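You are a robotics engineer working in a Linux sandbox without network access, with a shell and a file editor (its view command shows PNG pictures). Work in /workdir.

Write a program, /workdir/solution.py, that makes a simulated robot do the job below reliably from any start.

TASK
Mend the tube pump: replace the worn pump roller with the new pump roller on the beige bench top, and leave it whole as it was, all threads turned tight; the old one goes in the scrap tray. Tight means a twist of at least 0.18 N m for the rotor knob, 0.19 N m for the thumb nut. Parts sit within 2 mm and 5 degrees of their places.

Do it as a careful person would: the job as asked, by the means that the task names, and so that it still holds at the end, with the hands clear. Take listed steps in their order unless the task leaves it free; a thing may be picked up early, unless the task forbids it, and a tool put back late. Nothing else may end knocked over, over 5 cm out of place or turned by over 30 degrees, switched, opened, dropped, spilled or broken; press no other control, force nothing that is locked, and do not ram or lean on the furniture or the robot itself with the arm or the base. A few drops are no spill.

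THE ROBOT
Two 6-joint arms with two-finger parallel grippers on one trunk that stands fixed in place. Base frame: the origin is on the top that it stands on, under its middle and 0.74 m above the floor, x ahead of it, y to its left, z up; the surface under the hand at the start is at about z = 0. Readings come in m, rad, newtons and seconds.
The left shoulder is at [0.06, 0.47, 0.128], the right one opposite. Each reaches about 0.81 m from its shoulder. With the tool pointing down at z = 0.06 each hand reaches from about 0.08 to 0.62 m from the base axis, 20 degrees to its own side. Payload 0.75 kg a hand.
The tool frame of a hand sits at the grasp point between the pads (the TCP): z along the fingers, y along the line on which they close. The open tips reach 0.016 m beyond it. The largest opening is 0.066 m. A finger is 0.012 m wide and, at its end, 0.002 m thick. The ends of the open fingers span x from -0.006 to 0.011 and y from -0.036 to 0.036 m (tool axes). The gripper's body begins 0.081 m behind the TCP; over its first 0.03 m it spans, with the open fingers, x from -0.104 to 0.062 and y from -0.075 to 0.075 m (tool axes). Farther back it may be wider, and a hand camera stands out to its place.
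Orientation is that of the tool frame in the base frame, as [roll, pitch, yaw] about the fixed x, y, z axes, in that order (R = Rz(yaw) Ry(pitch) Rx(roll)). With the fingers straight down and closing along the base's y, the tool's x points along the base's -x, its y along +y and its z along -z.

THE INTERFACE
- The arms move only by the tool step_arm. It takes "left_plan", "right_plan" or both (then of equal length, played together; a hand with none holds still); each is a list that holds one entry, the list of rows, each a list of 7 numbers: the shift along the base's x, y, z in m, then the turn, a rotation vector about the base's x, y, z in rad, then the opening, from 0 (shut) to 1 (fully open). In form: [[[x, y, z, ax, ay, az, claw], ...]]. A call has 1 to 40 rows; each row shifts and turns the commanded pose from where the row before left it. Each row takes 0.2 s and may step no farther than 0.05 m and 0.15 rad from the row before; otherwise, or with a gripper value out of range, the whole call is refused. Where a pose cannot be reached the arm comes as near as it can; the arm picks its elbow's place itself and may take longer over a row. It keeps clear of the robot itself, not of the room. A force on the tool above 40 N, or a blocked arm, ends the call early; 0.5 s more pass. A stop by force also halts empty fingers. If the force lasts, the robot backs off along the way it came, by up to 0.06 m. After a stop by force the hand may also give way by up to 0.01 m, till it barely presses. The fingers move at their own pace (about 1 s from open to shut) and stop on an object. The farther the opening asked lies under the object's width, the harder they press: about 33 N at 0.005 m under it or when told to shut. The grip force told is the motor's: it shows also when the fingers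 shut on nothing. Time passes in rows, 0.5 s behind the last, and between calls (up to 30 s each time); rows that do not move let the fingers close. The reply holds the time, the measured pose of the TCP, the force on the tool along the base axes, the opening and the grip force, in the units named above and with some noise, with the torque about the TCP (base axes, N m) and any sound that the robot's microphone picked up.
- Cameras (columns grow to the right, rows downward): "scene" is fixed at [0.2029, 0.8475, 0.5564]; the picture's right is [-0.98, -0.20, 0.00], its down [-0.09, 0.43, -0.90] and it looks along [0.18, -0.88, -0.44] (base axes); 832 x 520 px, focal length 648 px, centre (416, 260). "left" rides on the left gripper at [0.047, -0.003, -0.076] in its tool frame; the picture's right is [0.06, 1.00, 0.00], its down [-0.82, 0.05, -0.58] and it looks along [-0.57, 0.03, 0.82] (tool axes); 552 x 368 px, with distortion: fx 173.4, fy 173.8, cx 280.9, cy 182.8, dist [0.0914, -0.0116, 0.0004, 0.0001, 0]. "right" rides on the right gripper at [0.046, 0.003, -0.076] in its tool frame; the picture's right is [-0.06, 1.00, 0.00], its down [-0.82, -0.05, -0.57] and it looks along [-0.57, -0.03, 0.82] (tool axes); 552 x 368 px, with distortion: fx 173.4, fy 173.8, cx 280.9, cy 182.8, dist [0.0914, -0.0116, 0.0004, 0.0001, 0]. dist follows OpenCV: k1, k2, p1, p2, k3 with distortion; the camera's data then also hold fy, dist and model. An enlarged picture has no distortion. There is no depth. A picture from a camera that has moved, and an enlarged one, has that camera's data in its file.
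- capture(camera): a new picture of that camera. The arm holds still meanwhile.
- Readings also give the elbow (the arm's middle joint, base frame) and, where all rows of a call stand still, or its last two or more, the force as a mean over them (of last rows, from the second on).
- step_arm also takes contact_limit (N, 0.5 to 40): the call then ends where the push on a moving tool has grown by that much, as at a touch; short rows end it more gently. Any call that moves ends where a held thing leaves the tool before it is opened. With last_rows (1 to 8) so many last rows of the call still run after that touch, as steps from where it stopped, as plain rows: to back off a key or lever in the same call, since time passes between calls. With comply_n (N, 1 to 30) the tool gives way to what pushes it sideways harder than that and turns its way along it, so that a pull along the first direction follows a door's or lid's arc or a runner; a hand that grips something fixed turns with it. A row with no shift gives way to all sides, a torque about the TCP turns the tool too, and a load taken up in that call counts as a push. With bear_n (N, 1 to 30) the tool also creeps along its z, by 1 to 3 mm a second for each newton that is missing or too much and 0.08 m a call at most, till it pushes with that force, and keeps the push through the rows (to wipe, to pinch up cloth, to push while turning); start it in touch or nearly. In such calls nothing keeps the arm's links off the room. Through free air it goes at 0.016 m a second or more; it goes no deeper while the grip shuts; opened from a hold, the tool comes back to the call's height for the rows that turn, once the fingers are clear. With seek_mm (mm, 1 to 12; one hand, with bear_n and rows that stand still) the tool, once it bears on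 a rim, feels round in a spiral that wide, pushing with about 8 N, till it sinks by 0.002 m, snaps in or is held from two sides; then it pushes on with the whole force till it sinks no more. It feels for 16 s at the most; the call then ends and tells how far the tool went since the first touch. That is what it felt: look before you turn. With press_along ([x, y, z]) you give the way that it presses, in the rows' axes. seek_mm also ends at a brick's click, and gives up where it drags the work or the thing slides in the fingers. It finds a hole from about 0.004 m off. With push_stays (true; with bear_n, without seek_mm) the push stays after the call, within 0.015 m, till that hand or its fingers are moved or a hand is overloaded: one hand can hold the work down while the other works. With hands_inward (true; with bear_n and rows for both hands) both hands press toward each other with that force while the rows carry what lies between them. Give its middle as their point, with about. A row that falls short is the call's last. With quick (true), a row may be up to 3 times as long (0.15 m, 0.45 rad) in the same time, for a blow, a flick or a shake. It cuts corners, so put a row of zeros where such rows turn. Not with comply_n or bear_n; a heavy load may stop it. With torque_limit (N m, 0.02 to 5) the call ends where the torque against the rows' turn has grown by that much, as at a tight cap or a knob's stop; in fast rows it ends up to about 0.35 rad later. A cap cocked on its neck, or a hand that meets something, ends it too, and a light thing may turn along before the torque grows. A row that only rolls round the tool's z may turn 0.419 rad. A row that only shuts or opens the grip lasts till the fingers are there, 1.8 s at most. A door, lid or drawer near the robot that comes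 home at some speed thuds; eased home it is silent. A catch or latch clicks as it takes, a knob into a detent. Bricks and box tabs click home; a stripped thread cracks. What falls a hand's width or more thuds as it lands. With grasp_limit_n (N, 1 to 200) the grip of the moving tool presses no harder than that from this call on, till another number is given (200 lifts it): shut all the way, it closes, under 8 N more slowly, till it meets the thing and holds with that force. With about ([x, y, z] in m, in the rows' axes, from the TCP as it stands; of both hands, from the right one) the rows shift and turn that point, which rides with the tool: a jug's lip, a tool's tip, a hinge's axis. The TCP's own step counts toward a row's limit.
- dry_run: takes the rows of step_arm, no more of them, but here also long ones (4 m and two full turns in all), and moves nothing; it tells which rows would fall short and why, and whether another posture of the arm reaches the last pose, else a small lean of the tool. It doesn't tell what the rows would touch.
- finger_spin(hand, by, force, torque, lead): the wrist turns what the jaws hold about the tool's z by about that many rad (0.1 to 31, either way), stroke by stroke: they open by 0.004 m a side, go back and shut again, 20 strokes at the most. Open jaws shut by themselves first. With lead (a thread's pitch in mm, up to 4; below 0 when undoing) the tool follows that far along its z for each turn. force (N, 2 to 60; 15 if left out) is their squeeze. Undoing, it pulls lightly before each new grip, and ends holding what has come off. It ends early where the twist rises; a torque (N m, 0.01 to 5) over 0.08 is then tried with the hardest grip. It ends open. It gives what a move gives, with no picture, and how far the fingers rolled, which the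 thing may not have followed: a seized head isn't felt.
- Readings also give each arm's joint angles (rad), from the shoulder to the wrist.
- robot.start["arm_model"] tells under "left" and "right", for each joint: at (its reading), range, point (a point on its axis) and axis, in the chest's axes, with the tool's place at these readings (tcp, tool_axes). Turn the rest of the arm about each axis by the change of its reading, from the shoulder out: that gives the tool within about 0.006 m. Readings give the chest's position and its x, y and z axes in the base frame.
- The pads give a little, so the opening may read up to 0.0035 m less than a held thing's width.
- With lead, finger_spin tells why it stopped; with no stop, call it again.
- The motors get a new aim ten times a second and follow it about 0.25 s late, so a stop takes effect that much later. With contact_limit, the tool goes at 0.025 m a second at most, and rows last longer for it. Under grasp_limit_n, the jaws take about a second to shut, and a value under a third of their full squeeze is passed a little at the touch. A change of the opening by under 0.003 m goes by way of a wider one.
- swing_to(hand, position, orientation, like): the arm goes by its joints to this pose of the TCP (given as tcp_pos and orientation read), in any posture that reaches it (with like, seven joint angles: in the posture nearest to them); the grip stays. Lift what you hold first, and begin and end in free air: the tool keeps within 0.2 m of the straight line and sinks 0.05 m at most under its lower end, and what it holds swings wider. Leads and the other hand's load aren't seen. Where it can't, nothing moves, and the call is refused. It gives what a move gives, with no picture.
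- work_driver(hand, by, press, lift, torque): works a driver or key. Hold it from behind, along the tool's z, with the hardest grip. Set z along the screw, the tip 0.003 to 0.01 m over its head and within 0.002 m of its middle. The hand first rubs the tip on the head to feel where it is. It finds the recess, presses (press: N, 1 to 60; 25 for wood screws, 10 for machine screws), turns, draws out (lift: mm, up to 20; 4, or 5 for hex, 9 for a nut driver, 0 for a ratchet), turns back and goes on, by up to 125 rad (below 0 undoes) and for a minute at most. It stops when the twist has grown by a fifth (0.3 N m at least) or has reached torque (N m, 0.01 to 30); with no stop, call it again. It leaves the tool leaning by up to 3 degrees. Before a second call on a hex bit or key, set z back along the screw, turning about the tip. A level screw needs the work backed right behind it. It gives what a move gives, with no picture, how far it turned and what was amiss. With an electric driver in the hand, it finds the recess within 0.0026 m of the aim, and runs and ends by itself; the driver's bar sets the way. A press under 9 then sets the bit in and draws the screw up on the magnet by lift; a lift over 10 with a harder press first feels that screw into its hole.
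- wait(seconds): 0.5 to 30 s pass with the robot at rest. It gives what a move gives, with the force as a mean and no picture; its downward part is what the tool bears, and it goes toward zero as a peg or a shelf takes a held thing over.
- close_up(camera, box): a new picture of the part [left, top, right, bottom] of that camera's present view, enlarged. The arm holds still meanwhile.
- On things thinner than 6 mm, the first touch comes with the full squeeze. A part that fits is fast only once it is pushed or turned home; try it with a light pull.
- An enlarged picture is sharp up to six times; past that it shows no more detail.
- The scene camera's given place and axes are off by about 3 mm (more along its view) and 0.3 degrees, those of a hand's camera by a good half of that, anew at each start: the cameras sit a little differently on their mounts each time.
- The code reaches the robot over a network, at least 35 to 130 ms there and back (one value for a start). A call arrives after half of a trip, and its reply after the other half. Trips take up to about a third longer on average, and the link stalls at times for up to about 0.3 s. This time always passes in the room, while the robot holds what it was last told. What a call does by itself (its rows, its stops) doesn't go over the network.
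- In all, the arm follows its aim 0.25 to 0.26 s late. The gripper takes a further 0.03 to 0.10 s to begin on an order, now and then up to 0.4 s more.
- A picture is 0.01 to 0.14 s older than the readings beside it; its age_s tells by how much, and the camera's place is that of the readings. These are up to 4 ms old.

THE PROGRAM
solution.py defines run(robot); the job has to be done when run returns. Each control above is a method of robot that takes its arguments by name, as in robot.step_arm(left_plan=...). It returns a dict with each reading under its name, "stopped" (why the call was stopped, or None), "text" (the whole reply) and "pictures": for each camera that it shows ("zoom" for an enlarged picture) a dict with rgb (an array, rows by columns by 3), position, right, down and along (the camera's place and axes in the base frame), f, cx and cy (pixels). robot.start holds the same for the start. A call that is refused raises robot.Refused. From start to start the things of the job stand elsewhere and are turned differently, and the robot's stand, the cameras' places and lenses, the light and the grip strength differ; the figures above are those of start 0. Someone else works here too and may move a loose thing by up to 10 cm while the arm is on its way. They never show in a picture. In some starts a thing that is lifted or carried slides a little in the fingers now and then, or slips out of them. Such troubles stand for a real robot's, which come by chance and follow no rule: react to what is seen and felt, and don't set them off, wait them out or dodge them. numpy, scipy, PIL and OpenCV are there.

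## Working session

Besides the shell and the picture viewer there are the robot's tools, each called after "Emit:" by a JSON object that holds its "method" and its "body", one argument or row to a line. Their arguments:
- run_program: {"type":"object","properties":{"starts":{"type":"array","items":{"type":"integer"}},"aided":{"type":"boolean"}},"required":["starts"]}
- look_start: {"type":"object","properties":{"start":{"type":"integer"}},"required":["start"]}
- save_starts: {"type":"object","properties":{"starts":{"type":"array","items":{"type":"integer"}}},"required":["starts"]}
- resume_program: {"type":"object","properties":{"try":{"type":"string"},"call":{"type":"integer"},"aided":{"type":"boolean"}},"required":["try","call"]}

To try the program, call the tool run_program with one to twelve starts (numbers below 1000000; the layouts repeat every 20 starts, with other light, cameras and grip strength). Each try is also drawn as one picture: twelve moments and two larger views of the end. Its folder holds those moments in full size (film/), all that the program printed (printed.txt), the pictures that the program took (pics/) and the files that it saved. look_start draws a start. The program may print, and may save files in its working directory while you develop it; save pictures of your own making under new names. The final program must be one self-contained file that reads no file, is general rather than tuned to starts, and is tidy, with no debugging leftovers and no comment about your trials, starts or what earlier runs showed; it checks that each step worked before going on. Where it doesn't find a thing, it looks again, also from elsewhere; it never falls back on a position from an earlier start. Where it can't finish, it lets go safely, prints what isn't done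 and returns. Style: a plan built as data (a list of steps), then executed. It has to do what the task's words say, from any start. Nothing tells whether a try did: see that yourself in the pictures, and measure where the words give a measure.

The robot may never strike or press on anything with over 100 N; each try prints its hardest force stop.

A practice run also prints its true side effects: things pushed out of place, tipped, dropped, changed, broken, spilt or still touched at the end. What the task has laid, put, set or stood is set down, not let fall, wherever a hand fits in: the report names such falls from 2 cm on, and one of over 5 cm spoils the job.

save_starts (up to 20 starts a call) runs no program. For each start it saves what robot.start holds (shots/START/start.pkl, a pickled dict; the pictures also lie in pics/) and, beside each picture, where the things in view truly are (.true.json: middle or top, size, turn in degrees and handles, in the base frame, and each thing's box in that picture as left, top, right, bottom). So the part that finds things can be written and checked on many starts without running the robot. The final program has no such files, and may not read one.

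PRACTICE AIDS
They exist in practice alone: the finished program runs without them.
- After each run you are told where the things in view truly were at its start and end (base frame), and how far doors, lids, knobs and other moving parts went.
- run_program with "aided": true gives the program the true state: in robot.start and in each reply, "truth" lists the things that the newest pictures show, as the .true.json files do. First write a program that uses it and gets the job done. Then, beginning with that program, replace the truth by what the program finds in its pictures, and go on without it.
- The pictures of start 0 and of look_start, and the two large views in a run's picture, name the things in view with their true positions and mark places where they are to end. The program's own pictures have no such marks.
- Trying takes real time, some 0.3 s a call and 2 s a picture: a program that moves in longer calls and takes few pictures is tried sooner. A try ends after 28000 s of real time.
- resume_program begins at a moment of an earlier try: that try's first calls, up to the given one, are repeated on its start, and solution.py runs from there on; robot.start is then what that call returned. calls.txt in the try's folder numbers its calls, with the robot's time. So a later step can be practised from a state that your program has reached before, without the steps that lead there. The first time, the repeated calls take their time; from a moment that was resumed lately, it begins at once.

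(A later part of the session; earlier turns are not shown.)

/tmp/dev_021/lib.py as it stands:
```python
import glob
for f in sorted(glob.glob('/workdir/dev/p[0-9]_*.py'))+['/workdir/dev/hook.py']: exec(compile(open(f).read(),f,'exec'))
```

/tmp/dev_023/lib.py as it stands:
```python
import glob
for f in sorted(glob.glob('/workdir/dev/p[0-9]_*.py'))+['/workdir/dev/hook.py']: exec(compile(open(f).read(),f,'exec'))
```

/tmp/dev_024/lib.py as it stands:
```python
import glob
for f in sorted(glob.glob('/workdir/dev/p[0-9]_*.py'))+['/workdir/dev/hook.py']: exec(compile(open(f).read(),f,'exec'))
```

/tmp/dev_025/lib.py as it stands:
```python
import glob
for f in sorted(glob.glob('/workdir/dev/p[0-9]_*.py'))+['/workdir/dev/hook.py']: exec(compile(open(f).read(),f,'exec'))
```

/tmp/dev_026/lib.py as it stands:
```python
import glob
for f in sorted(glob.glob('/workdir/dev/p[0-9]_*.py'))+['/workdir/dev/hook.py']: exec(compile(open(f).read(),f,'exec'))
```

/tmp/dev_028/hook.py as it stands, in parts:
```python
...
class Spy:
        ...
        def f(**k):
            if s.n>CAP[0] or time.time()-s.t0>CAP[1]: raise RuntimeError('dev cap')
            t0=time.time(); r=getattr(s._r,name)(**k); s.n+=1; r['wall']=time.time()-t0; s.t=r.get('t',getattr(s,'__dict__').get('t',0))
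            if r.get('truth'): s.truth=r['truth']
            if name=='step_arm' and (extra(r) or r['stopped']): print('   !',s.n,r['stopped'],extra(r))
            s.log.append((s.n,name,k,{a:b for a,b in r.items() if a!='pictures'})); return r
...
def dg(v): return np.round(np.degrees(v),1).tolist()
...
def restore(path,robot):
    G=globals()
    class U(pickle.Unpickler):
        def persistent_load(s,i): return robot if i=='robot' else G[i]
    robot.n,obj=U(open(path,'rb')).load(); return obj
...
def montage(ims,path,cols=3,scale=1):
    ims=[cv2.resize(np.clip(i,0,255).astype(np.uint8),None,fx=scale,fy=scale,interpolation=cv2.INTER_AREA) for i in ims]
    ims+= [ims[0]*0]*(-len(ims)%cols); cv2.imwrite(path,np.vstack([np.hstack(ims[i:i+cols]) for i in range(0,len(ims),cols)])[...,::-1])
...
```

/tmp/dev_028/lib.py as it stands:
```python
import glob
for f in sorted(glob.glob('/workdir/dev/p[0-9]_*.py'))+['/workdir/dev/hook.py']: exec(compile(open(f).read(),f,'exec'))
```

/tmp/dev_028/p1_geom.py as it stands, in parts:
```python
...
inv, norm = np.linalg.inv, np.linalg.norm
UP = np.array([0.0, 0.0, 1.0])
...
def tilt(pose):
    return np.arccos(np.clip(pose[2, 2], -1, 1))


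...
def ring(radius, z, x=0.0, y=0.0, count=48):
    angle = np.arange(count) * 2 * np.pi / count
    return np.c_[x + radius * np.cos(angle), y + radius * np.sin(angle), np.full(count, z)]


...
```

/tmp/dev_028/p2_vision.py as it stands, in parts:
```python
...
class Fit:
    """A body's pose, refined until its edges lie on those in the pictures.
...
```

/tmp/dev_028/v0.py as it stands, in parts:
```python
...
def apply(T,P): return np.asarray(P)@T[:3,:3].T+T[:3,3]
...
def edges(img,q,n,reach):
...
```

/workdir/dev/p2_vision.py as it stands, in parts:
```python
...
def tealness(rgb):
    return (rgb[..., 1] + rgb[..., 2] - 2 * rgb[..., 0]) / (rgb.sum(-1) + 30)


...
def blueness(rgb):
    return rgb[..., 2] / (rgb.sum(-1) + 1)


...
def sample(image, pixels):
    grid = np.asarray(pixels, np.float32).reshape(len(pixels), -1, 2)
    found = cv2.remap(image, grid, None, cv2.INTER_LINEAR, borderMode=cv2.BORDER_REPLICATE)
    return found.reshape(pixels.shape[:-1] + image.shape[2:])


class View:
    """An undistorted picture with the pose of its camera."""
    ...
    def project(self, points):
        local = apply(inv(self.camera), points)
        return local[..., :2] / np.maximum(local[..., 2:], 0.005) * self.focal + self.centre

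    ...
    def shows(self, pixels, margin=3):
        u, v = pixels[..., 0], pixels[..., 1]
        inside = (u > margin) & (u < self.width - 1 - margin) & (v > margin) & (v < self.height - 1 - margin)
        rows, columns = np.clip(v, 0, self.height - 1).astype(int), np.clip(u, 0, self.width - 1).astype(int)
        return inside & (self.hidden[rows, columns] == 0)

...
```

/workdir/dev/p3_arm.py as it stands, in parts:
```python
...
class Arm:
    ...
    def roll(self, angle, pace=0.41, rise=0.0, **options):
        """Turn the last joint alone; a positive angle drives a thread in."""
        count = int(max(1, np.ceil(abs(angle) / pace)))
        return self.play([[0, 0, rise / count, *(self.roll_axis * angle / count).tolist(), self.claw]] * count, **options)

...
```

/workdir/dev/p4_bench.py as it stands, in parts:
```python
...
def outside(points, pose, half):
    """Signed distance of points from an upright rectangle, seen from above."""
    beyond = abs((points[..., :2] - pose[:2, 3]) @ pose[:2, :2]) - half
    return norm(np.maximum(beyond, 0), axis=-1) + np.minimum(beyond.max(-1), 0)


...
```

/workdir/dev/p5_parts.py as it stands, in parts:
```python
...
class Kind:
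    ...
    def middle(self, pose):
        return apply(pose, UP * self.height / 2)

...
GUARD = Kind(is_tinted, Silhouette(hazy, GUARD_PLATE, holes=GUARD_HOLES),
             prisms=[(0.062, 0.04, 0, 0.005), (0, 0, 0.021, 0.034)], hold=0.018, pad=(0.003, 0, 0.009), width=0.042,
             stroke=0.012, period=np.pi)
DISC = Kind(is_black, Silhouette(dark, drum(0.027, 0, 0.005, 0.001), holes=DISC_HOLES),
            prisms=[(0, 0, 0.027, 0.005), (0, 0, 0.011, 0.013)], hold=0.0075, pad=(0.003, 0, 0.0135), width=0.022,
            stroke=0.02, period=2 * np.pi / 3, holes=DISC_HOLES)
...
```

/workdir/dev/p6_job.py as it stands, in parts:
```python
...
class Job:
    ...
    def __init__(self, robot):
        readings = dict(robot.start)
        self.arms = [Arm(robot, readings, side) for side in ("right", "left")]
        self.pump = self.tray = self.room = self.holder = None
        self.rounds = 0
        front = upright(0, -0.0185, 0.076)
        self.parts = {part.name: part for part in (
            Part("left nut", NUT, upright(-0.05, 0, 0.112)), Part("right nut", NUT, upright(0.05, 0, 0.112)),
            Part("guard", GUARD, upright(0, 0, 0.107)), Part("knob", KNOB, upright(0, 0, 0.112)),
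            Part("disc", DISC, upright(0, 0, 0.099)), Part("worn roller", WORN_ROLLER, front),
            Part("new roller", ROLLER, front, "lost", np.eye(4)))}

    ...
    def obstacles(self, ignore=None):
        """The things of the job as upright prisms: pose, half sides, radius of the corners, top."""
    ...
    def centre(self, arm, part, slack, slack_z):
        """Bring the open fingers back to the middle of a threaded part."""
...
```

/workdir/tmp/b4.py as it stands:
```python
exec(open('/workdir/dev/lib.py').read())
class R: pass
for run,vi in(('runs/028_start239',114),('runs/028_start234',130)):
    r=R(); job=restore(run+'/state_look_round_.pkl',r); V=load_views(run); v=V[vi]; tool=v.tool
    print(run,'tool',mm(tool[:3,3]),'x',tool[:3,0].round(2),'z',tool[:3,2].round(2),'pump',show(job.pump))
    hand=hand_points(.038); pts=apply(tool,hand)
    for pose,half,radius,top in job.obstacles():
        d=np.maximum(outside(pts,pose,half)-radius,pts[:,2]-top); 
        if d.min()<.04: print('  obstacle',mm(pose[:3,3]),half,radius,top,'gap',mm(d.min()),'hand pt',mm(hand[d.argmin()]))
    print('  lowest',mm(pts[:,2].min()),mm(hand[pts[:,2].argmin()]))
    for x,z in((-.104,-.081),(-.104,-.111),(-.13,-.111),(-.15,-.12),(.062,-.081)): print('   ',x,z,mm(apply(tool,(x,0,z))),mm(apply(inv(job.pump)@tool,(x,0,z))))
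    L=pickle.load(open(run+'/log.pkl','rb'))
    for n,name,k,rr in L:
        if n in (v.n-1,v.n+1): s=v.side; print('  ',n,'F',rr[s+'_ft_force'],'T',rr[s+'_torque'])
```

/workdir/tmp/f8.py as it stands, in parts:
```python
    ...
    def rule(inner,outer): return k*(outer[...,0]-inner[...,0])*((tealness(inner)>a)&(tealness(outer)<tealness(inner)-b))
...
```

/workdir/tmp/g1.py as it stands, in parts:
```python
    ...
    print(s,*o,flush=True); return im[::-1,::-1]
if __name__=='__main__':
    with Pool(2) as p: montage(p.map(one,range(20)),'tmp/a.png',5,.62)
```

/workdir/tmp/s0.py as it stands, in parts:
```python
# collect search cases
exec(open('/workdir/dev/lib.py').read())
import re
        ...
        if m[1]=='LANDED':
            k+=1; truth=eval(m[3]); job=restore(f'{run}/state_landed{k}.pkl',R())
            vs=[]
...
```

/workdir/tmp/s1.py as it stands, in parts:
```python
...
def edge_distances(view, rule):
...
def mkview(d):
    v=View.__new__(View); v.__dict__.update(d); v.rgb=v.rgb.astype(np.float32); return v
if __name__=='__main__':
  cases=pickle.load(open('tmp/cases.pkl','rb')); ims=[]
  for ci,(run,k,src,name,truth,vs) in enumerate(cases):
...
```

View /workdir/tmp/a.png

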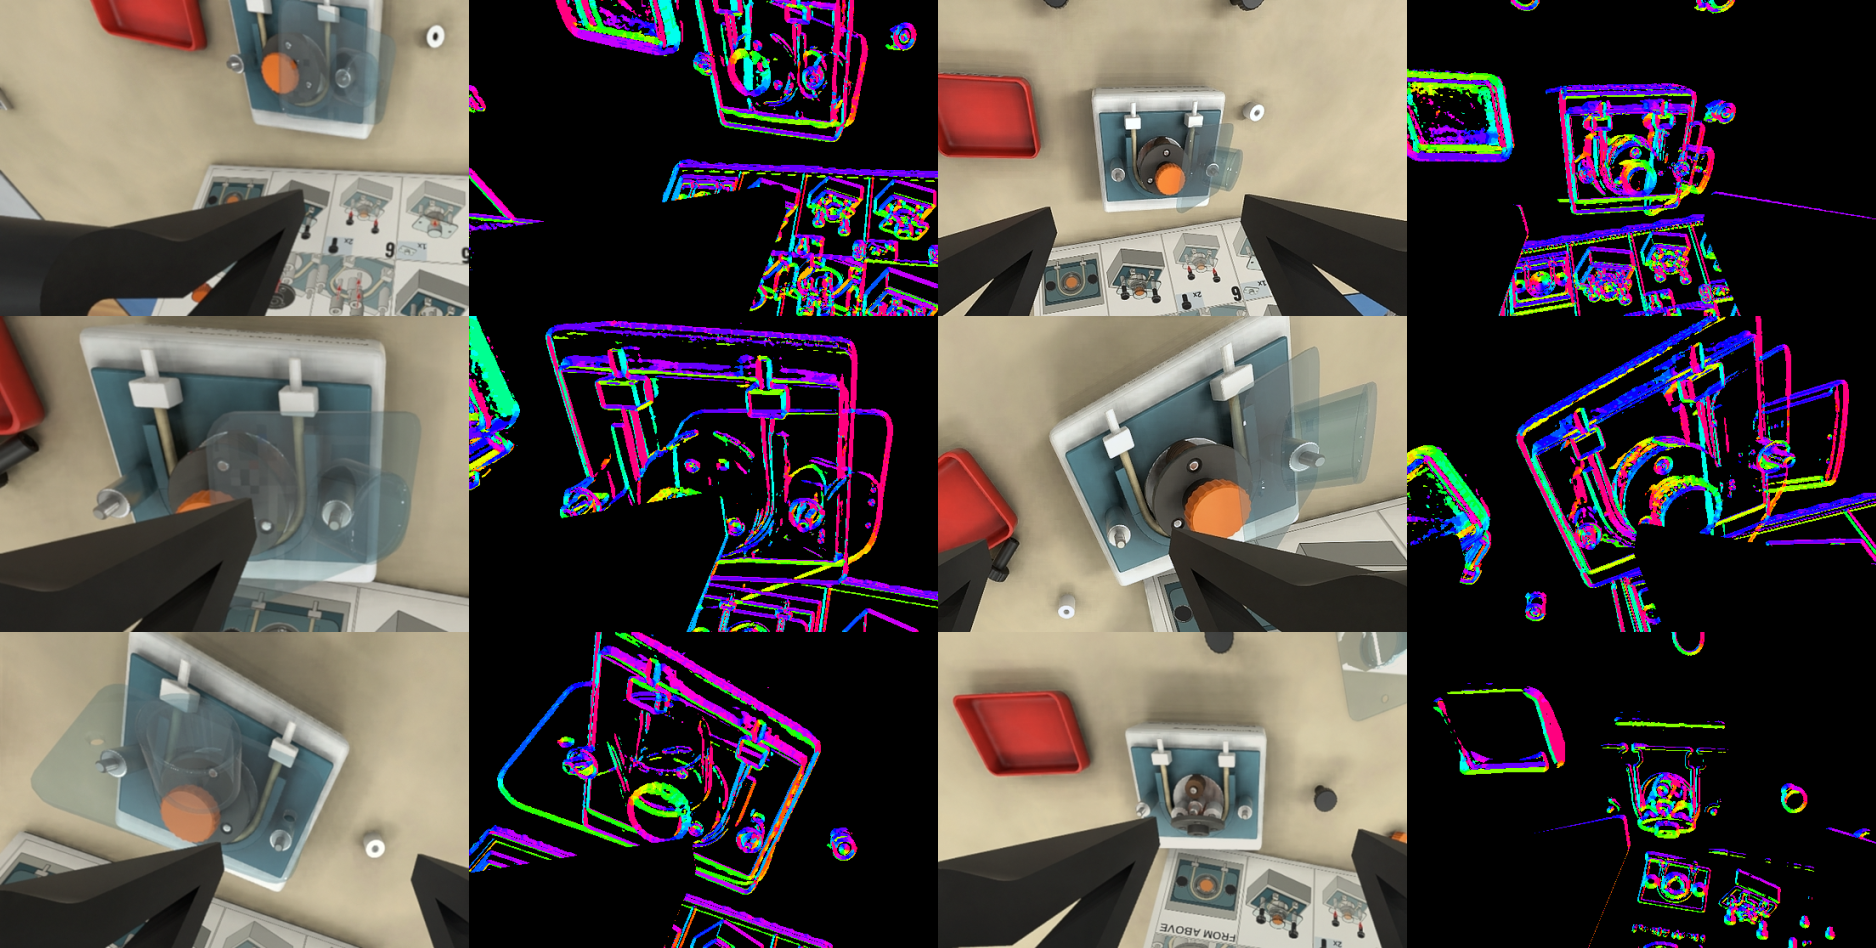

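```bash
cd /workdir; cat > tmp/s2.py <<'E'
import sys; a=sys.argv; sys.argv=a[:1]; __name__='x'; exec(open('tmp/s1.py').read())
cases=pickle.load(open('tmp/cases.pkl','rb')); ims=[]
def mk(w):
  def pure(inner, outer):
    haze = inner - 0.56 * outer
    glow = np.clip(haze @ HAZE / (HAZE @ HAZE), 0.6, 1.3)[..., None]
    return norm(inner - outer, axis=-1) - w * norm(haze - glow * HAZE, axis=-1)
  return pure
for ci,k in ((33,2),(1,0),(1,3),(16,1),(6,1)):
    run,kk,src,name,truth,vs=cases[ci]; v=mkview(vs[k]); ims.append(v.rgb)
    for w in (1.5,3):
        D=edge_distances(v,lambda a,b:mk(w)(a,b)+(w>2)*5); e=np.zeros_like(v.rgb)
        for i in range(16): e[D[i]==0]=cv2.cvtColor(np.uint8([[[i*11,255,255]]]),cv2.COLOR_HSV2RGB)[0,0]
        ims+=[e]
montage(ims,'tmp/a.png',3,.7)
E
python3 tmp/s2.py
```

```text
(no output)
```

View /workdir/tmp/a.png

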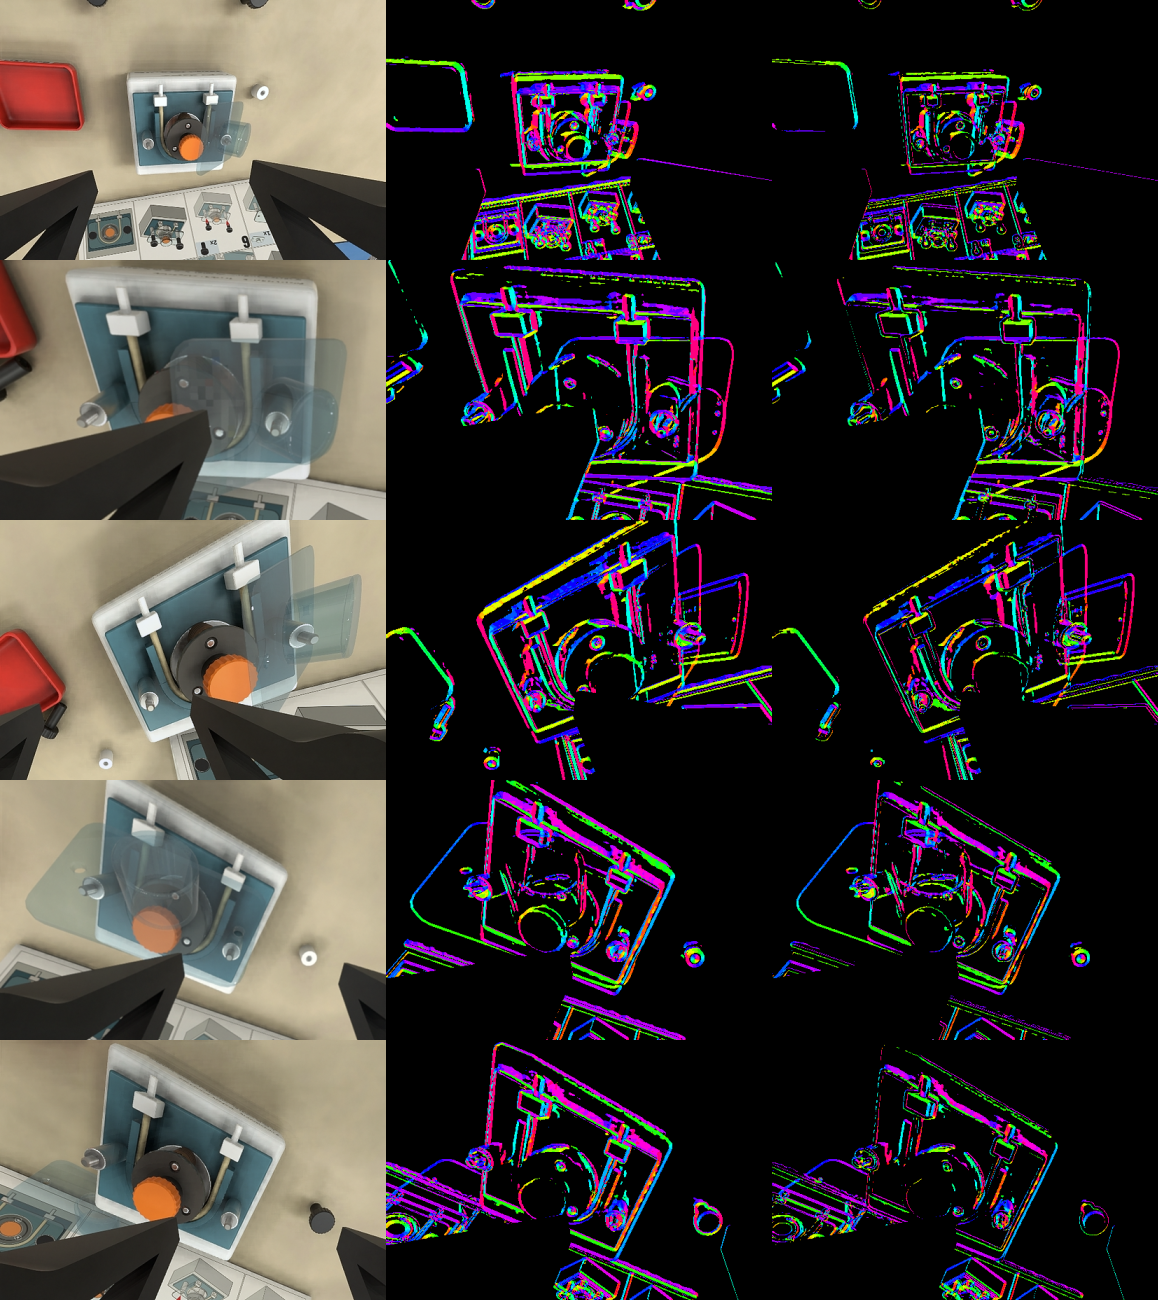

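```bash
cd /workdir; cat > tmp/s1.py <<'E'
exec(open('/workdir/dev/lib.py').read())
import re,sys,time,os
class R: pass
CFG=dict(seeds=30000,keep=200,rounds=10,K=20,w0=.03,w1=.005,col=.3,size=0,pen=1,bg=1.)
CFG.update(eval('dict(%s)'%os.environ.get('CFG','')))
NORMALS, CORNER_WAYS = (ring(1, 0, count=32)[start::2, :2].astype(np.float32) for start in (1, 0))

def edge_distances(view, rule):
    rgb = cv2.GaussianBlur(view.rgb, (0, 0), 0.8)
    pixels = np.dstack(np.meshgrid(np.arange(view.width), np.arange(view.height)))
    beside, maps = [sample(rgb, pixels + 2 * normal) for normal in NORMALS], []
    for index in range(16):
        outer, left, inner, right = (beside[(index + turn) % 16] for turn in (0, 4, 8, 12))
        edge = (rule(inner, outer) > 14) & (2 * norm(left - right, axis=-1) < norm(inner - outer, axis=-1))
        maps.append(cv2.distanceTransform(np.uint8(~edge | (view.hidden > 0)), cv2.DIST_L2, 3))
    return np.array(maps)

def evidence(view, dist, colour, width):
    w=width*view.focal; out=[]
    for n,d in zip(NORMALS,dist):
        m=np.maximum(1-d/w,0); m=m-CFG['bg']*.5*cv2.blur(m,(int(4*w+15),)*2)
        c=cv2.warpAffine(colour,np.float32([[1,0,n[0]*(w/2+3)],[0,1,n[1]*(w/2+3)]]),(view.width,view.height))
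        m=m+CFG['col']*(c-1)
        m[view.hidden>0]=0.1; m[[0,-1]]=.1; m[:,[0,-1]]=.1; out.append(m)
    return np.array(out)

def likeness(view, maps, bodies, poses):
    polygons = []; local=(inv(view.camera)@poses).astype(np.float32)
    for body in bodies:
        p=local[:,:3,:3]@body[::4].T.astype(np.float32)+local[:,:3,3:]
        pixels=p[:,:2]/p[:,2:]*np.float32(view.focal)+view.centre[:,None].astype(np.float32)
        polygons.append(np.take_along_axis(pixels, np.argmax(CORNER_WAYS @ pixels, axis=2)[:,None], 2).swapaxes(1,2))
    found = total = 0
    for corners in polygons:
        sides = np.roll(corners, -1, axis=1) - corners
        for share in (0.1,.3, 0.5,.7, 0.9):
            pixels, lengths = corners + share * sides, np.hypot(sides[...,0],sides[...,1])
            for other in polygons:
                if other is not corners:
                    lengths = lengths * np.any(pixels @ CORNER_WAYS.T > np.sum(other * CORNER_WAYS, axis=-1)[:, None], axis=-1)
            u, v = np.moveaxis(np.clip(pixels+.5, 0, (view.width - 1, view.height - 1)).astype(int), -1, 0)
            found, total = found + np.sum(lengths * maps[np.arange(16), v, u], axis=1), total + lengths.sum(1)
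    return found / total

def maybe_hazed(rgb):
    t=tealness(rgb); return (t>-.068)&(t<.29)&(rgb.max(-1)<215)&(rgb.min(-1)>60)&(rgb[...,1]>rgb[...,0]*np.where(blueness(rgb)>.32,1.02,.98))

def run_search(views, kind, points, depth):
    rng=np.random.default_rng(0); seeds,keep,K=CFG['seeds'],CFG['keep'],CFG['K']
    dists=[edge_distances(view, kind.edges.rule) for view in views]
    col=maybe_hazed if kind is GUARD else kind.colour
    cols=[cv2.blur(np.float32(col(view.rgb)),(5,5)) for view in views]
    votes=0
    for view,m in zip(views,cols):
        px=view.project(points)
        u,v=np.clip(px,0,(view.width-1,view.height-1)).astype(int).T
        votes=votes+np.where(view.shows(px),m[v,u],.3)/len(views)
    w=(votes+.05)**4
    anchor=UP*kind.hold; skin=np.vstack(kind.edges.bodies); skin=skin[rng.choice(len(skin),16)]
    top=1.15 if kind in(GUARD,DISC) else np.pi
    def poses(m,r):
        P=np.tile(np.eye(4),(len(m),1,1)); P[:,:3,:3]=r.as_matrix(); P[:,:3,3]=m-r.apply(anchor); return P
    def score(m,r,width):
        P=poses(m,r); maps=[evidence(v,d,c,width) for v,d,c in zip(views,dists,cols)]
        s=np.concatenate([np.mean([likeness(view,e,kind.edges.bodies,P[i:i+1000]) for view,e in zip(views,maps)],axis=0) for i in range(0,len(P),1000)])
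        pts=skin@P[:,:3,:3].swapaxes(1,2)+P[:,None,:3,3]
        return s-(P[:,2,2]<np.cos(top))-CFG['pen']*np.clip(-depth(pts)/.005-1,0,1).mean(1)
    m=points[rng.choice(len(points),seeds,p=w/w.sum())]
    r=Rotation.from_euler('ZYZ',np.c_[rng.uniform(0,7,seeds),np.arccos(rng.uniform(np.cos(top),1,seeds)),rng.uniform(0,7,seeds)])
    size=kind.radius; w0=CFG['w0']+CFG['size']*size
    s=score(m,r,w0); best=np.argsort(-s)[:keep]; m,r=m[best],r[best]
    for spread in np.geomspace(1,.15,CFG['rounds']):
        jit=rng.normal(size=(keep,K,6))*spread*rng.random((keep,K,1)); jit[:,0]=0; jit=jit.reshape(-1,6)
        idx=np.repeat(np.arange(keep),K); m2=m[idx]+jit[:,:3]*(.004+size/8); r2=Rotation.from_rotvec(jit[:,3:]*.35)*r[idx]
        s=score(m2,r2,CFG['w1']+spread*(w0-CFG['w1'])).reshape(keep,K); b=s.argmax(1)+np.arange(keep)*K; m,r,s=m2[b],r2[b],s.max(1)
    o=np.argsort(-s); return poses(m,r)[o],s[o]

def mkview(d):
    v=View.__new__(View); v.__dict__.update(d); v.rgb=v.rgb.astype(np.float32); return v
if __name__=='__main__':
  cases=pickle.load(open('tmp/cases.pkl','rb')); ims=[]
  for ci,(run,k,src,name,truth,vs) in enumerate(cases):
    if len(sys.argv)>1 and str(ci) not in sys.argv[1:] and name not in sys.argv[1:]: continue
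    t=min(truth,key=lambda t:norm(t[0][:2]))
    if norm(t[0][:2])>112 or name=='new roller': continue
    job=restore(f'{run}/state_landed{k}.pkl',R()); part=job.parts[name]; kind=part.kind; views=[mkview(d) for d in vs]
    g=np.stack(np.meshgrid(np.arange(-.12,.12,.004),np.arange(-.12,.12,.004),np.arange(.004,.19,.004)),-1).reshape(-1,3); pts=apply(job.pump,g)
    obs=job.obstacles(part)
    depth=lambda p: np.min([p[...,2]]+[np.maximum(outside(p,pose,half)-radius,p[...,2]-top) for pose,half,radius,top in obs],axis=0)
    pts=pts[depth(pts)>-.006]
    t0=time.time(); Ps,s=run_search(views,kind,pts,depth)
    mid=np.array([kind.middle(p) for p in Ps])
    err=norm(apply(inv(job.pump),mid)*1000-t[0],axis=1); te=abs(np.degrees([tilt(p) for p in Ps])-t[1])
    good=(err<10)&((te<15)|(kind.two_ended&(abs(180-np.degrees([tilt(p) for p in Ps])-t[1])<15)))
    fits=[Fit(views,kind.edges,p,[.003]*3+[.1]*3,(6,4,3,2)) for p in Ps[:30]]; fi=np.argmax([f.share*(f.count>50) for f in fits]); fit=fits[fi]
    print(ci,run[-3:],src,name,t,'-> top',s[0].round(2),'good',good.sum(),'first',np.argmax(good) if good.any() else None,'bad',s[err>14][:1].round(2),'fit',fi,round(fit.share,2),fit.count,'err',norm(apply(inv(job.pump),kind.middle(fit.pose))*1000-t[0]).round(1),dg(tilt(fit.pose)),f'{time.time()-t0:.0f}s',flush=True)
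E
export OMP_NUM_THREADS=1 OPENBLAS_NUM_THREADS=1; timeout 570 python3 tmp/s1.py guard disc > tmp/o1.txt & timeout 570 python3 tmp/s1.py 'right nut' knob 'worn roller' > tmp/o2.txt; wait; cat tmp/o1.txt tmp/o2.txt
```

```text
1 200 cal guard ([-57.2, -7.5, 105.0], 49, -9) -> top 0.34 good 2 first 14 bad [0.34] fit 10 0.66 178 err 119.0 59.6 32s
16 217 cal guard ([1.3, -28.4, 131.0], 55, 6) -> top 0.35 good 5 first 0 bad [0.34] fit 6 0.87 144 err 164.4 52.9 34s
18 220 cal disc ([-2.5, 11.8, 111.0], 54, -4) -> top 0.37 good 13 first 0 bad [0.35] fit 2 0.71 108 err 4.7 53.7 33s
19 220 search disc ([-2.5, 11.8, 111.0], 54, -4) -> top 0.68 good 113 first 0 bad [0.5] fit 20 0.77 133 err 4.8 52.7 33s
20 221 cal disc ([0.7, 4.0, 105.0], 0, 0) -> top 0.39 good 12 first 0 bad [0.31] fit 7 0.51 232 err 4.3 1.2 35s
21 221 search disc ([0.7, 4.0, 105.0], 0, 0) -> top 0.48 good 26 first 1 bad [0.43] fit 17 0.61 205 err 6.1 0.8 34s
26 223 cal disc ([-8.5, -102.4, 7.0], 0, 7) -> top 0.34 good 19 first 0 bad [0.34] fit 12 0.98 138 err 8.2 6.1 27s
32 226 cal guard ([-58.5, -2.9, 105.0], 49, -12) -> top 0.48 good 4 first 0 bad [0.35] fit 4 0.81 205 err 129.3 54.2 29s
33 226 search guard ([-58.5, -2.9, 105.0], 49, -12) -> top 0.58 good 16 first 0 bad [0.35] fit 12 0.78 300 err 1.9 49.6 30s
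34 229 cal guard ([-64.3, -1.9, 105.0], 49, 4) -> top 0.43 good 3 first 31 bad [0.43] fit 20 0.86 151 err 132.7 52.2 29s
35 229 search guard ([-64.3, -1.9, 105.0], 49, 4) -> top 0.54 good 5 first 0 bad [0.42] fit 1 0.76 313 err 5.8 49.0 32s
36 232 cal disc ([-63.1, 29.3, 79.0], 0, 31) -> top 0.52 good 40 first 0 bad [0.39] fit 25 0.73 238 err 6.4 0.8 35s
37 232 search disc ([-63.1, 29.3, 79.0], 0, 31) -> top 0.73 good 136 first 0 bad [0.48] fit 10 0.77 220 err 6.6 1.4 33s
39 234 cal disc ([1.8, -5.0, 105.0], 0, -1) -> top 0.37 good 26 first 0 bad [0.27] fit 20 0.57 234 err 5.3 1.5 33s
40 234 search disc ([1.8, -5.0, 105.0], 0, -1) -> top 0.5 good 21 first 0 bad [0.47] fit 20 0.67 231 err 6.2 1.2 36s
42 236 cal guard ([46.0, 100.5, 41.0], 47, -2) -> top 0.49 good 4 first 0 bad [0.44] fit 6 0.91 226 err 131.9 52.8 30s
43 236 search guard ([46.0, 100.5, 41.0], 47, -2) -> top 0.75 good 19 first 0 bad [0.65] fit 25 0.97 257 err 6.1 47.4 29s
2 201 cal right nut ([22.1, 79.1, 12.0], 77, -76) -> top 0.23 good 0 first None bad [0.23] fit 0 0.71 22 err 71.6 154.2 45s
4 203 cal right nut ([34.0, 3.8, 134.0], 0, 131) -> top 0.6 good 12 first 0 bad [0.45] fit 3 0.99 191 err 7.1 0.4 46s
7 205 cal worn roller ([12.0, -56.5, 79.0], 120, 193) -> top 0.82 good 111 first 0 bad [] fit 0 0.99 205 err 1.0 59.0 31s
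8 207 cal right nut ([32.8, 12.5, 134.0], 0, 113) -> top 0.58 good 22 first 0 bad [0.37] fit 9 0.98 184 err 1.8 0.4 44s
11 208 cal knob ([1.8, -7.3, 128.0], 0, 114) -> top 0.45 good 8 first 25 bad [0.22] fit 27 0.94 91 err 10.6 177.3 37s
12 211 cal right nut ([37.3, -0.8, 134.0], 0, 127) -> top 0.64 good 19 first 0 bad [0.51] fit 6 0.94 206 err 7.6 0.3 43s
13 213 cal right nut ([16.4, 11.0, 163.0], 0, 112) -> top 0.22 good 0 first None bad [0.19] fit 0 0.58 43 err 13.9 60.8 41s
14 215 cal right nut ([33.2, -5.7, 134.0], 0, 119) -> top 0.55 good 21 first 0 bad [0.37] fit 9 0.96 179 err 4.9 0.4 44s
22 221 cal worn roller ([-13.3, -31.4, 81.0], 90, 41) -> top 0.76 good 83 first 0 bad [] fit 16 0.93 185 err 3.6 90.0 28s
23 221 search worn roller ([-13.3, -31.4, 81.0], 90, 41) -> top 0.71 good 88 first 0 bad [] fit 0 0.76 84 err 3.8 88.1 27s
24 222 cal worn roller ([34.5, 0.6, 97.0], 0, 6) -> top 0.68 good 79 first 0 bad [0.45] fit 17 0.92 132 err 2.4 179.9 26s
25 222 search worn roller ([34.5, 0.6, 97.0], 0, 6) -> top 0.67 good 183 first 0 bad [] fit 10 0.8 78 err 2.6 178.8 26s
27 223 cal worn roller ([43.4, 19.0, 83.0], 0, -3) -> top 0.48 good 22 first 15 bad [0.4] fit 15 0.76 81 err 7.0 178.5 27s
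28 223 search worn roller ([43.4, 19.0, 83.0], 0, -3) -> top 0.67 good 165 first 0 bad [] fit 5 0.85 69 err 7.0 178.5 26s
41 234 cal worn roller ([84.4, -29.4, 9.0], 90, 27) -> top 0.24 good 21 first 0 bad [0.22] fit 2 0.4 58 err 6.7 90.0 27s
48 239 cal worn roller ([85.9, 19.3, 11.0], 0, 210) -> top 0.31 good 11 first 0 bad [0.3] fit 9 0.47 57 err 2.7 0.4 26s
```

```bash
cd /workdir; python3 tmp/b4.py 2>&1 | cut -c1-200; grep -n "force\b\|stopped" runs/028_start239/trace.txt | head; grep -n -B12 "the right arm stopped\|the left arm stopped" runs/028_start239/trace.txt | cut -c1-170 | head -30
```

```text
runs/028_start239 tool [173.4, 225.0, 53.2] x [-0.22  0.73  0.65] z [-0.2   0.62 -0.76] pump [269.5, 1.8, 0.0] tilt [0.0, 0.0] yaw -89.2
  obstacle [269.5, 1.8, 0.0] (0.07, 0.065) 0 0.072 gap 6.1 hand pt [-115.0, -13.0, -98.0]
  obstacle [268.7, 51.8, 0.0] (0, 0) 0.006 0.119 gap 38.6 hand pt [-115.0, 26.0, -98.0]
  obstacle [105.6, 192.0, 1.3] (0.062, 0.04) 0 0.006310912641228656 gap 33.2 hand pt [-2.0, 21.0, 16.0]
  obstacle [105.6, 192.0, 1.3] (0, 0) 0.021 0.03531091264122866 gap 22.7 hand pt [-8.0, -31.0, -2.0]
  obstacle [139.7, 88.7, -0.0] (0, 0) 0.014 0.019969011778168778 gap 39.9 hand pt [-105.5, -26.0, -98.0]
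  obstacle [167.7, 241.0, 9.0] (0, 0) 0.011 0.022 gap 17.5 hand pt [-2.0, 21.0, 16.0]
  lowest 39.5 [-2.0, 21.0, 16.0]
    -0.104 -0.081 [212.8, 99.4, 47.6] [-98.3, -55.2, 47.6]
    -0.104 -0.111 [218.9, 80.9, 70.5] [-79.8, -49.4, 70.5]
    -0.13 -0.111 [224.7, 61.9, 53.7] [-60.8, -43.9, 53.7]
    -0.15 -0.12 [230.9, 41.8, 47.6] [-40.5, -38.0, 47.6]
    0.062 -0.081 [175.9, 220.4, 155.1] [-219.9, -90.3, 155.1]
   478 F [-1.5, 3.2, 6.7] T [-1.05, -0.19, -0.09]
   480 F [-1.8, 2.1, -0.5] T [-0.06, 0.0, -0.04]
runs/028_start234 tool [303.4, -36.1, 78.5] x [0.62 0.28 0.74] z [ 0.64  0.36 -0.68] pump [325.0, 51.8, 0.0] tilt [0.0, 0.0] yaw -89.1
  obstacle [325.0, 51.8, 0.0] (0.07, 0.065) 0 0.072 gap -4.8 hand pt [-2.0, -19.7, 16.0]
  obstacle [325.0, 51.8, 0.0] (0, 0) 0.036 0.085 gap 27.3 hand pt [8.0, -21.0, 16.0]
  obstacle [325.8, 1.9, 0.0] (0, 0) 0.006 0.119 gap 14.1 hand pt [8.0, -21.0, 16.0]
  lowest 59.0 [-115.0, 26.0, -98.0]
    -0.104 -0.081 [187.1, -94.2, 56.8] [143.8, -140.2, 56.8]
    -0.104 -0.111 [167.9, -105.0, 77.0] [154.4, -159.6, 77.0]
    -0.13 -0.111 [151.8, -112.3, 57.9] [161.3, -175.8, 57.9]
    -0.15 -0.12 [133.7, -121.1, 49.3] [169.8, -194.1, 49.3]
    0.062 -0.081 [289.7, -48.2, 178.9] [99.4, -36.9, 178.9]
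   503 F [-0.6, -7.0, 22.9] T [0.42, -0.01, -0.06]
   505 F [0.7, -0.9, 3.1] T [0.15, 0.0, 0.07]
394:   ! 480 stopped in row 1 (left hand): the force on the tool passed its limit at 53 N (the readings are from after the stop); the commanded pose is now the measured one stopped in row 1 (left hand): the force on the tool passed its limit at 53 N (the readings are from after the stop); the commanded pose is now the measured one
395:[476-480 t755] pick(new roller) RAISED Trouble the left arm stopped: stopped in row 1 (left hand): the force on the tool passed its limit at 53 N (the readings are from after the stop); the commanded pose is now the measured one
396:[476-480 t755] stand_up(new roller) RAISED Trouble the left arm stopped: stopped in row 1 (left hand): the force on the tool passed its limit at 53 N (the readings are from after the stop); the commanded pose is now the measured one
397:Trouble: the left arm stopped: stopped in row 1 (left hand): the force on the tool passed its limit at 53 N (the readings are from after the stop); the commanded pose is now the measured one
383-      v113 fit_resting 1.00/48 moved [-0.3, 0.5, 0.0] [-0.0, 0.0, -40.8]
384-[475-476 t719] sight(left new roller) True F[0.0, 1.0, -1.0] gap 65.8
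385-[473-476 t719] find(new roller) 
386-[428-476 t719] look_round() 
387-STATE look_round_ call 476
388-===== put_on new roller
389-[476-476 t719] best_grip(new roller) 2.7187 left [-7.2, 0.0, 25.0] tilt [43.8, 0.0] yaw 180.0
390-[476-476 t719] best_grip(new roller) 4.6957 left [12.0, 0.0, 12.0] tilt [-57.3, 0.0] yaw 0.0
391-[476-476 t719] best_grip(new roller) 2.7187 left [-7.2, 0.0, 25.0] tilt [43.8, 0.0] yaw 180.0
392-      v114 fit_resting 0.98/130 moved [-1.7, -0.8, -0.4] [-0.0, -0.0, 0.1]
393-[478-479 t754] sight(left new roller) True F[-2.0, 3.0, 7.0] gap 37.9
394-   ! 480 stopped in row 1 (left hand): the force on the tool passed its limit at 53 N (the readings are from after the stop); the commanded pose is now the measured o
395:[476-480 t755] pick(new roller) RAISED Trouble the left arm stopped: stopped in row 1 (left hand): the force on the tool passed its limit at 53 N (the readings are fr
396:[476-480 t755] stand_up(new roller) RAISED Trouble the left arm stopped: stopped in row 1 (left hand): the force on the tool passed its limit at 53 N (the readings ar
397:Trouble: the left arm stopped: stopped in row 1 (left hand): the force on the tool passed its limit at 53 N (the readings are from after the stop); the commanded pose
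```

```bash
cd /workdir; sed -i 's/    col=maybe_hazed if kind is GUARD else kind.colour/    col=[kind.colour,maybe_hazed,lambda c:(tealness(c)>-.068)\&(tealness(c)<.29)\&(c.max(-1)>80)\&(c.max(-1)<215)][CFG.get("gc",0)] if kind is GUARD else kind.colour/' tmp/s1.py
export OMP_NUM_THREADS=1 OPENBLAS_NUM_THREADS=1; CFG='gc=0' timeout 570 python3 tmp/s1.py guard > tmp/o1.txt & CFG='gc=2' timeout 570 python3 tmp/s1.py guard > tmp/o2.txt; wait;  CFG='gc=1,seeds=80000,w0=.02' timeout 570 python3 tmp/s1.py guard > tmp/o3.txt & CFG='gc=1,bg=2' timeout 570 python3 tmp/s1.py guard > tmp/o4.txt; wait; for i in 1 2 3 4; do sed 's/(.*)//; s/fit.*//' tmp/o$i.txt; echo; done
```

```text
Still running in the background as job /tmp/bash_jobs.1000/8f23e1dd3afa (pid 9608).
```

```bash
cat /tmp/bash_jobs.1000/8f23e1dd3afa/stdout
```

```text
1 200 cal guard  -> top 0.43 good 0 first None bad [0.43] 
16 217 cal guard  -> top 0.38 good 9 first 3 bad [0.38] 
32 226 cal guard  -> top 0.41 good 7 first 12 bad [0.41] 
33 226 search guard  -> top 0.5 good 7 first 0 bad [0.4] 
34 229 cal guard  -> top 0.46 good 3 first 43 bad [0.46] 
35 229 search guard  -> top 0.51 good 6 first 0 bad [0.4] 
42 236 cal guard  -> top 0.47 good 0 first None bad [0.47] 
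43 236 search guard  -> top 0.73 good 4 first 1 bad [0.59] 
44 236 search guard  -> top 0.41 good 2 first 0 bad [0.39] 

1 200 cal guard  -> top 0.45 good 3 first 78 bad [0.45] 
16 217 cal guard  -> top 0.4 good 10 first 17 bad [0.4] 
32 226 cal guard  -> top 0.39 good 8 first 3 bad [0.39] 
33 226 search guard  -> top 0.55 good 7 first 0 bad [0.4] 
34 229 cal guard  -> top 0.48 good 3 first 7 bad [0.48] 
35 229 search guard  -> top 0.5 good 6 first 0 bad [0.37] 
42 236 cal guard  -> top 0.5 good 1 first 58 bad [0.5] 
43 236 search guard  -> top 0.75 good 7 first 1 bad [0.64] 
44 236 search guard  -> top 0.49 good 1 first 0 bad [0.37] 

1 200 cal guard  -> top 0.36 good 4 first 8 bad [0.36] 
16 217 cal guard  -> top 0.35 good 7 first 0 bad [0.32] 
32 226 cal guard  -> top 0.34 good 1 first 39 bad [0.34] 
33 226 search guard  -> top 0.52 good 8 first 0 bad [0.35] 
34 229 cal guard  -> top 0.42 good 3 first 7 bad [0.42] 
35 229 search guard  -> top 0.53 good 3 first 0 bad [0.37] 
42 236 cal guard  -> top 0.48 good 2 first 0 bad [0.45] 
43 236 search guard  -> top 0.74 good 13 first 0 bad [0.62] 
44 236 search guard  -> top 0.46 good 5 first 0 bad [0.36] 

1 200 cal guard  -> top 0.21 good 0 first None bad [0.21] 
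16 217 cal guard  -> top 0.23 good 0 first None bad [0.23] 
32 226 cal guard  -> top 0.19 good 0 first None bad [0.19] 
33 226 search guard  -> top 0.39 good 5 first 0 bad [0.2] 
34 229 cal guard  -> top 0.17 good 1 first 198 bad [0.17] 
35 229 search guard  -> top 0.39 good 3 first 0 bad [0.26] 
42 236 cal guard  -> top 0.34 good 1 first 0 bad [0.27] 
43 236 search guard  -> top 0.57 good 11 first 0 bad [0.45] 
44 236 search guard  -> top 0.37 good 2 first 0 bad [0.27] 
```

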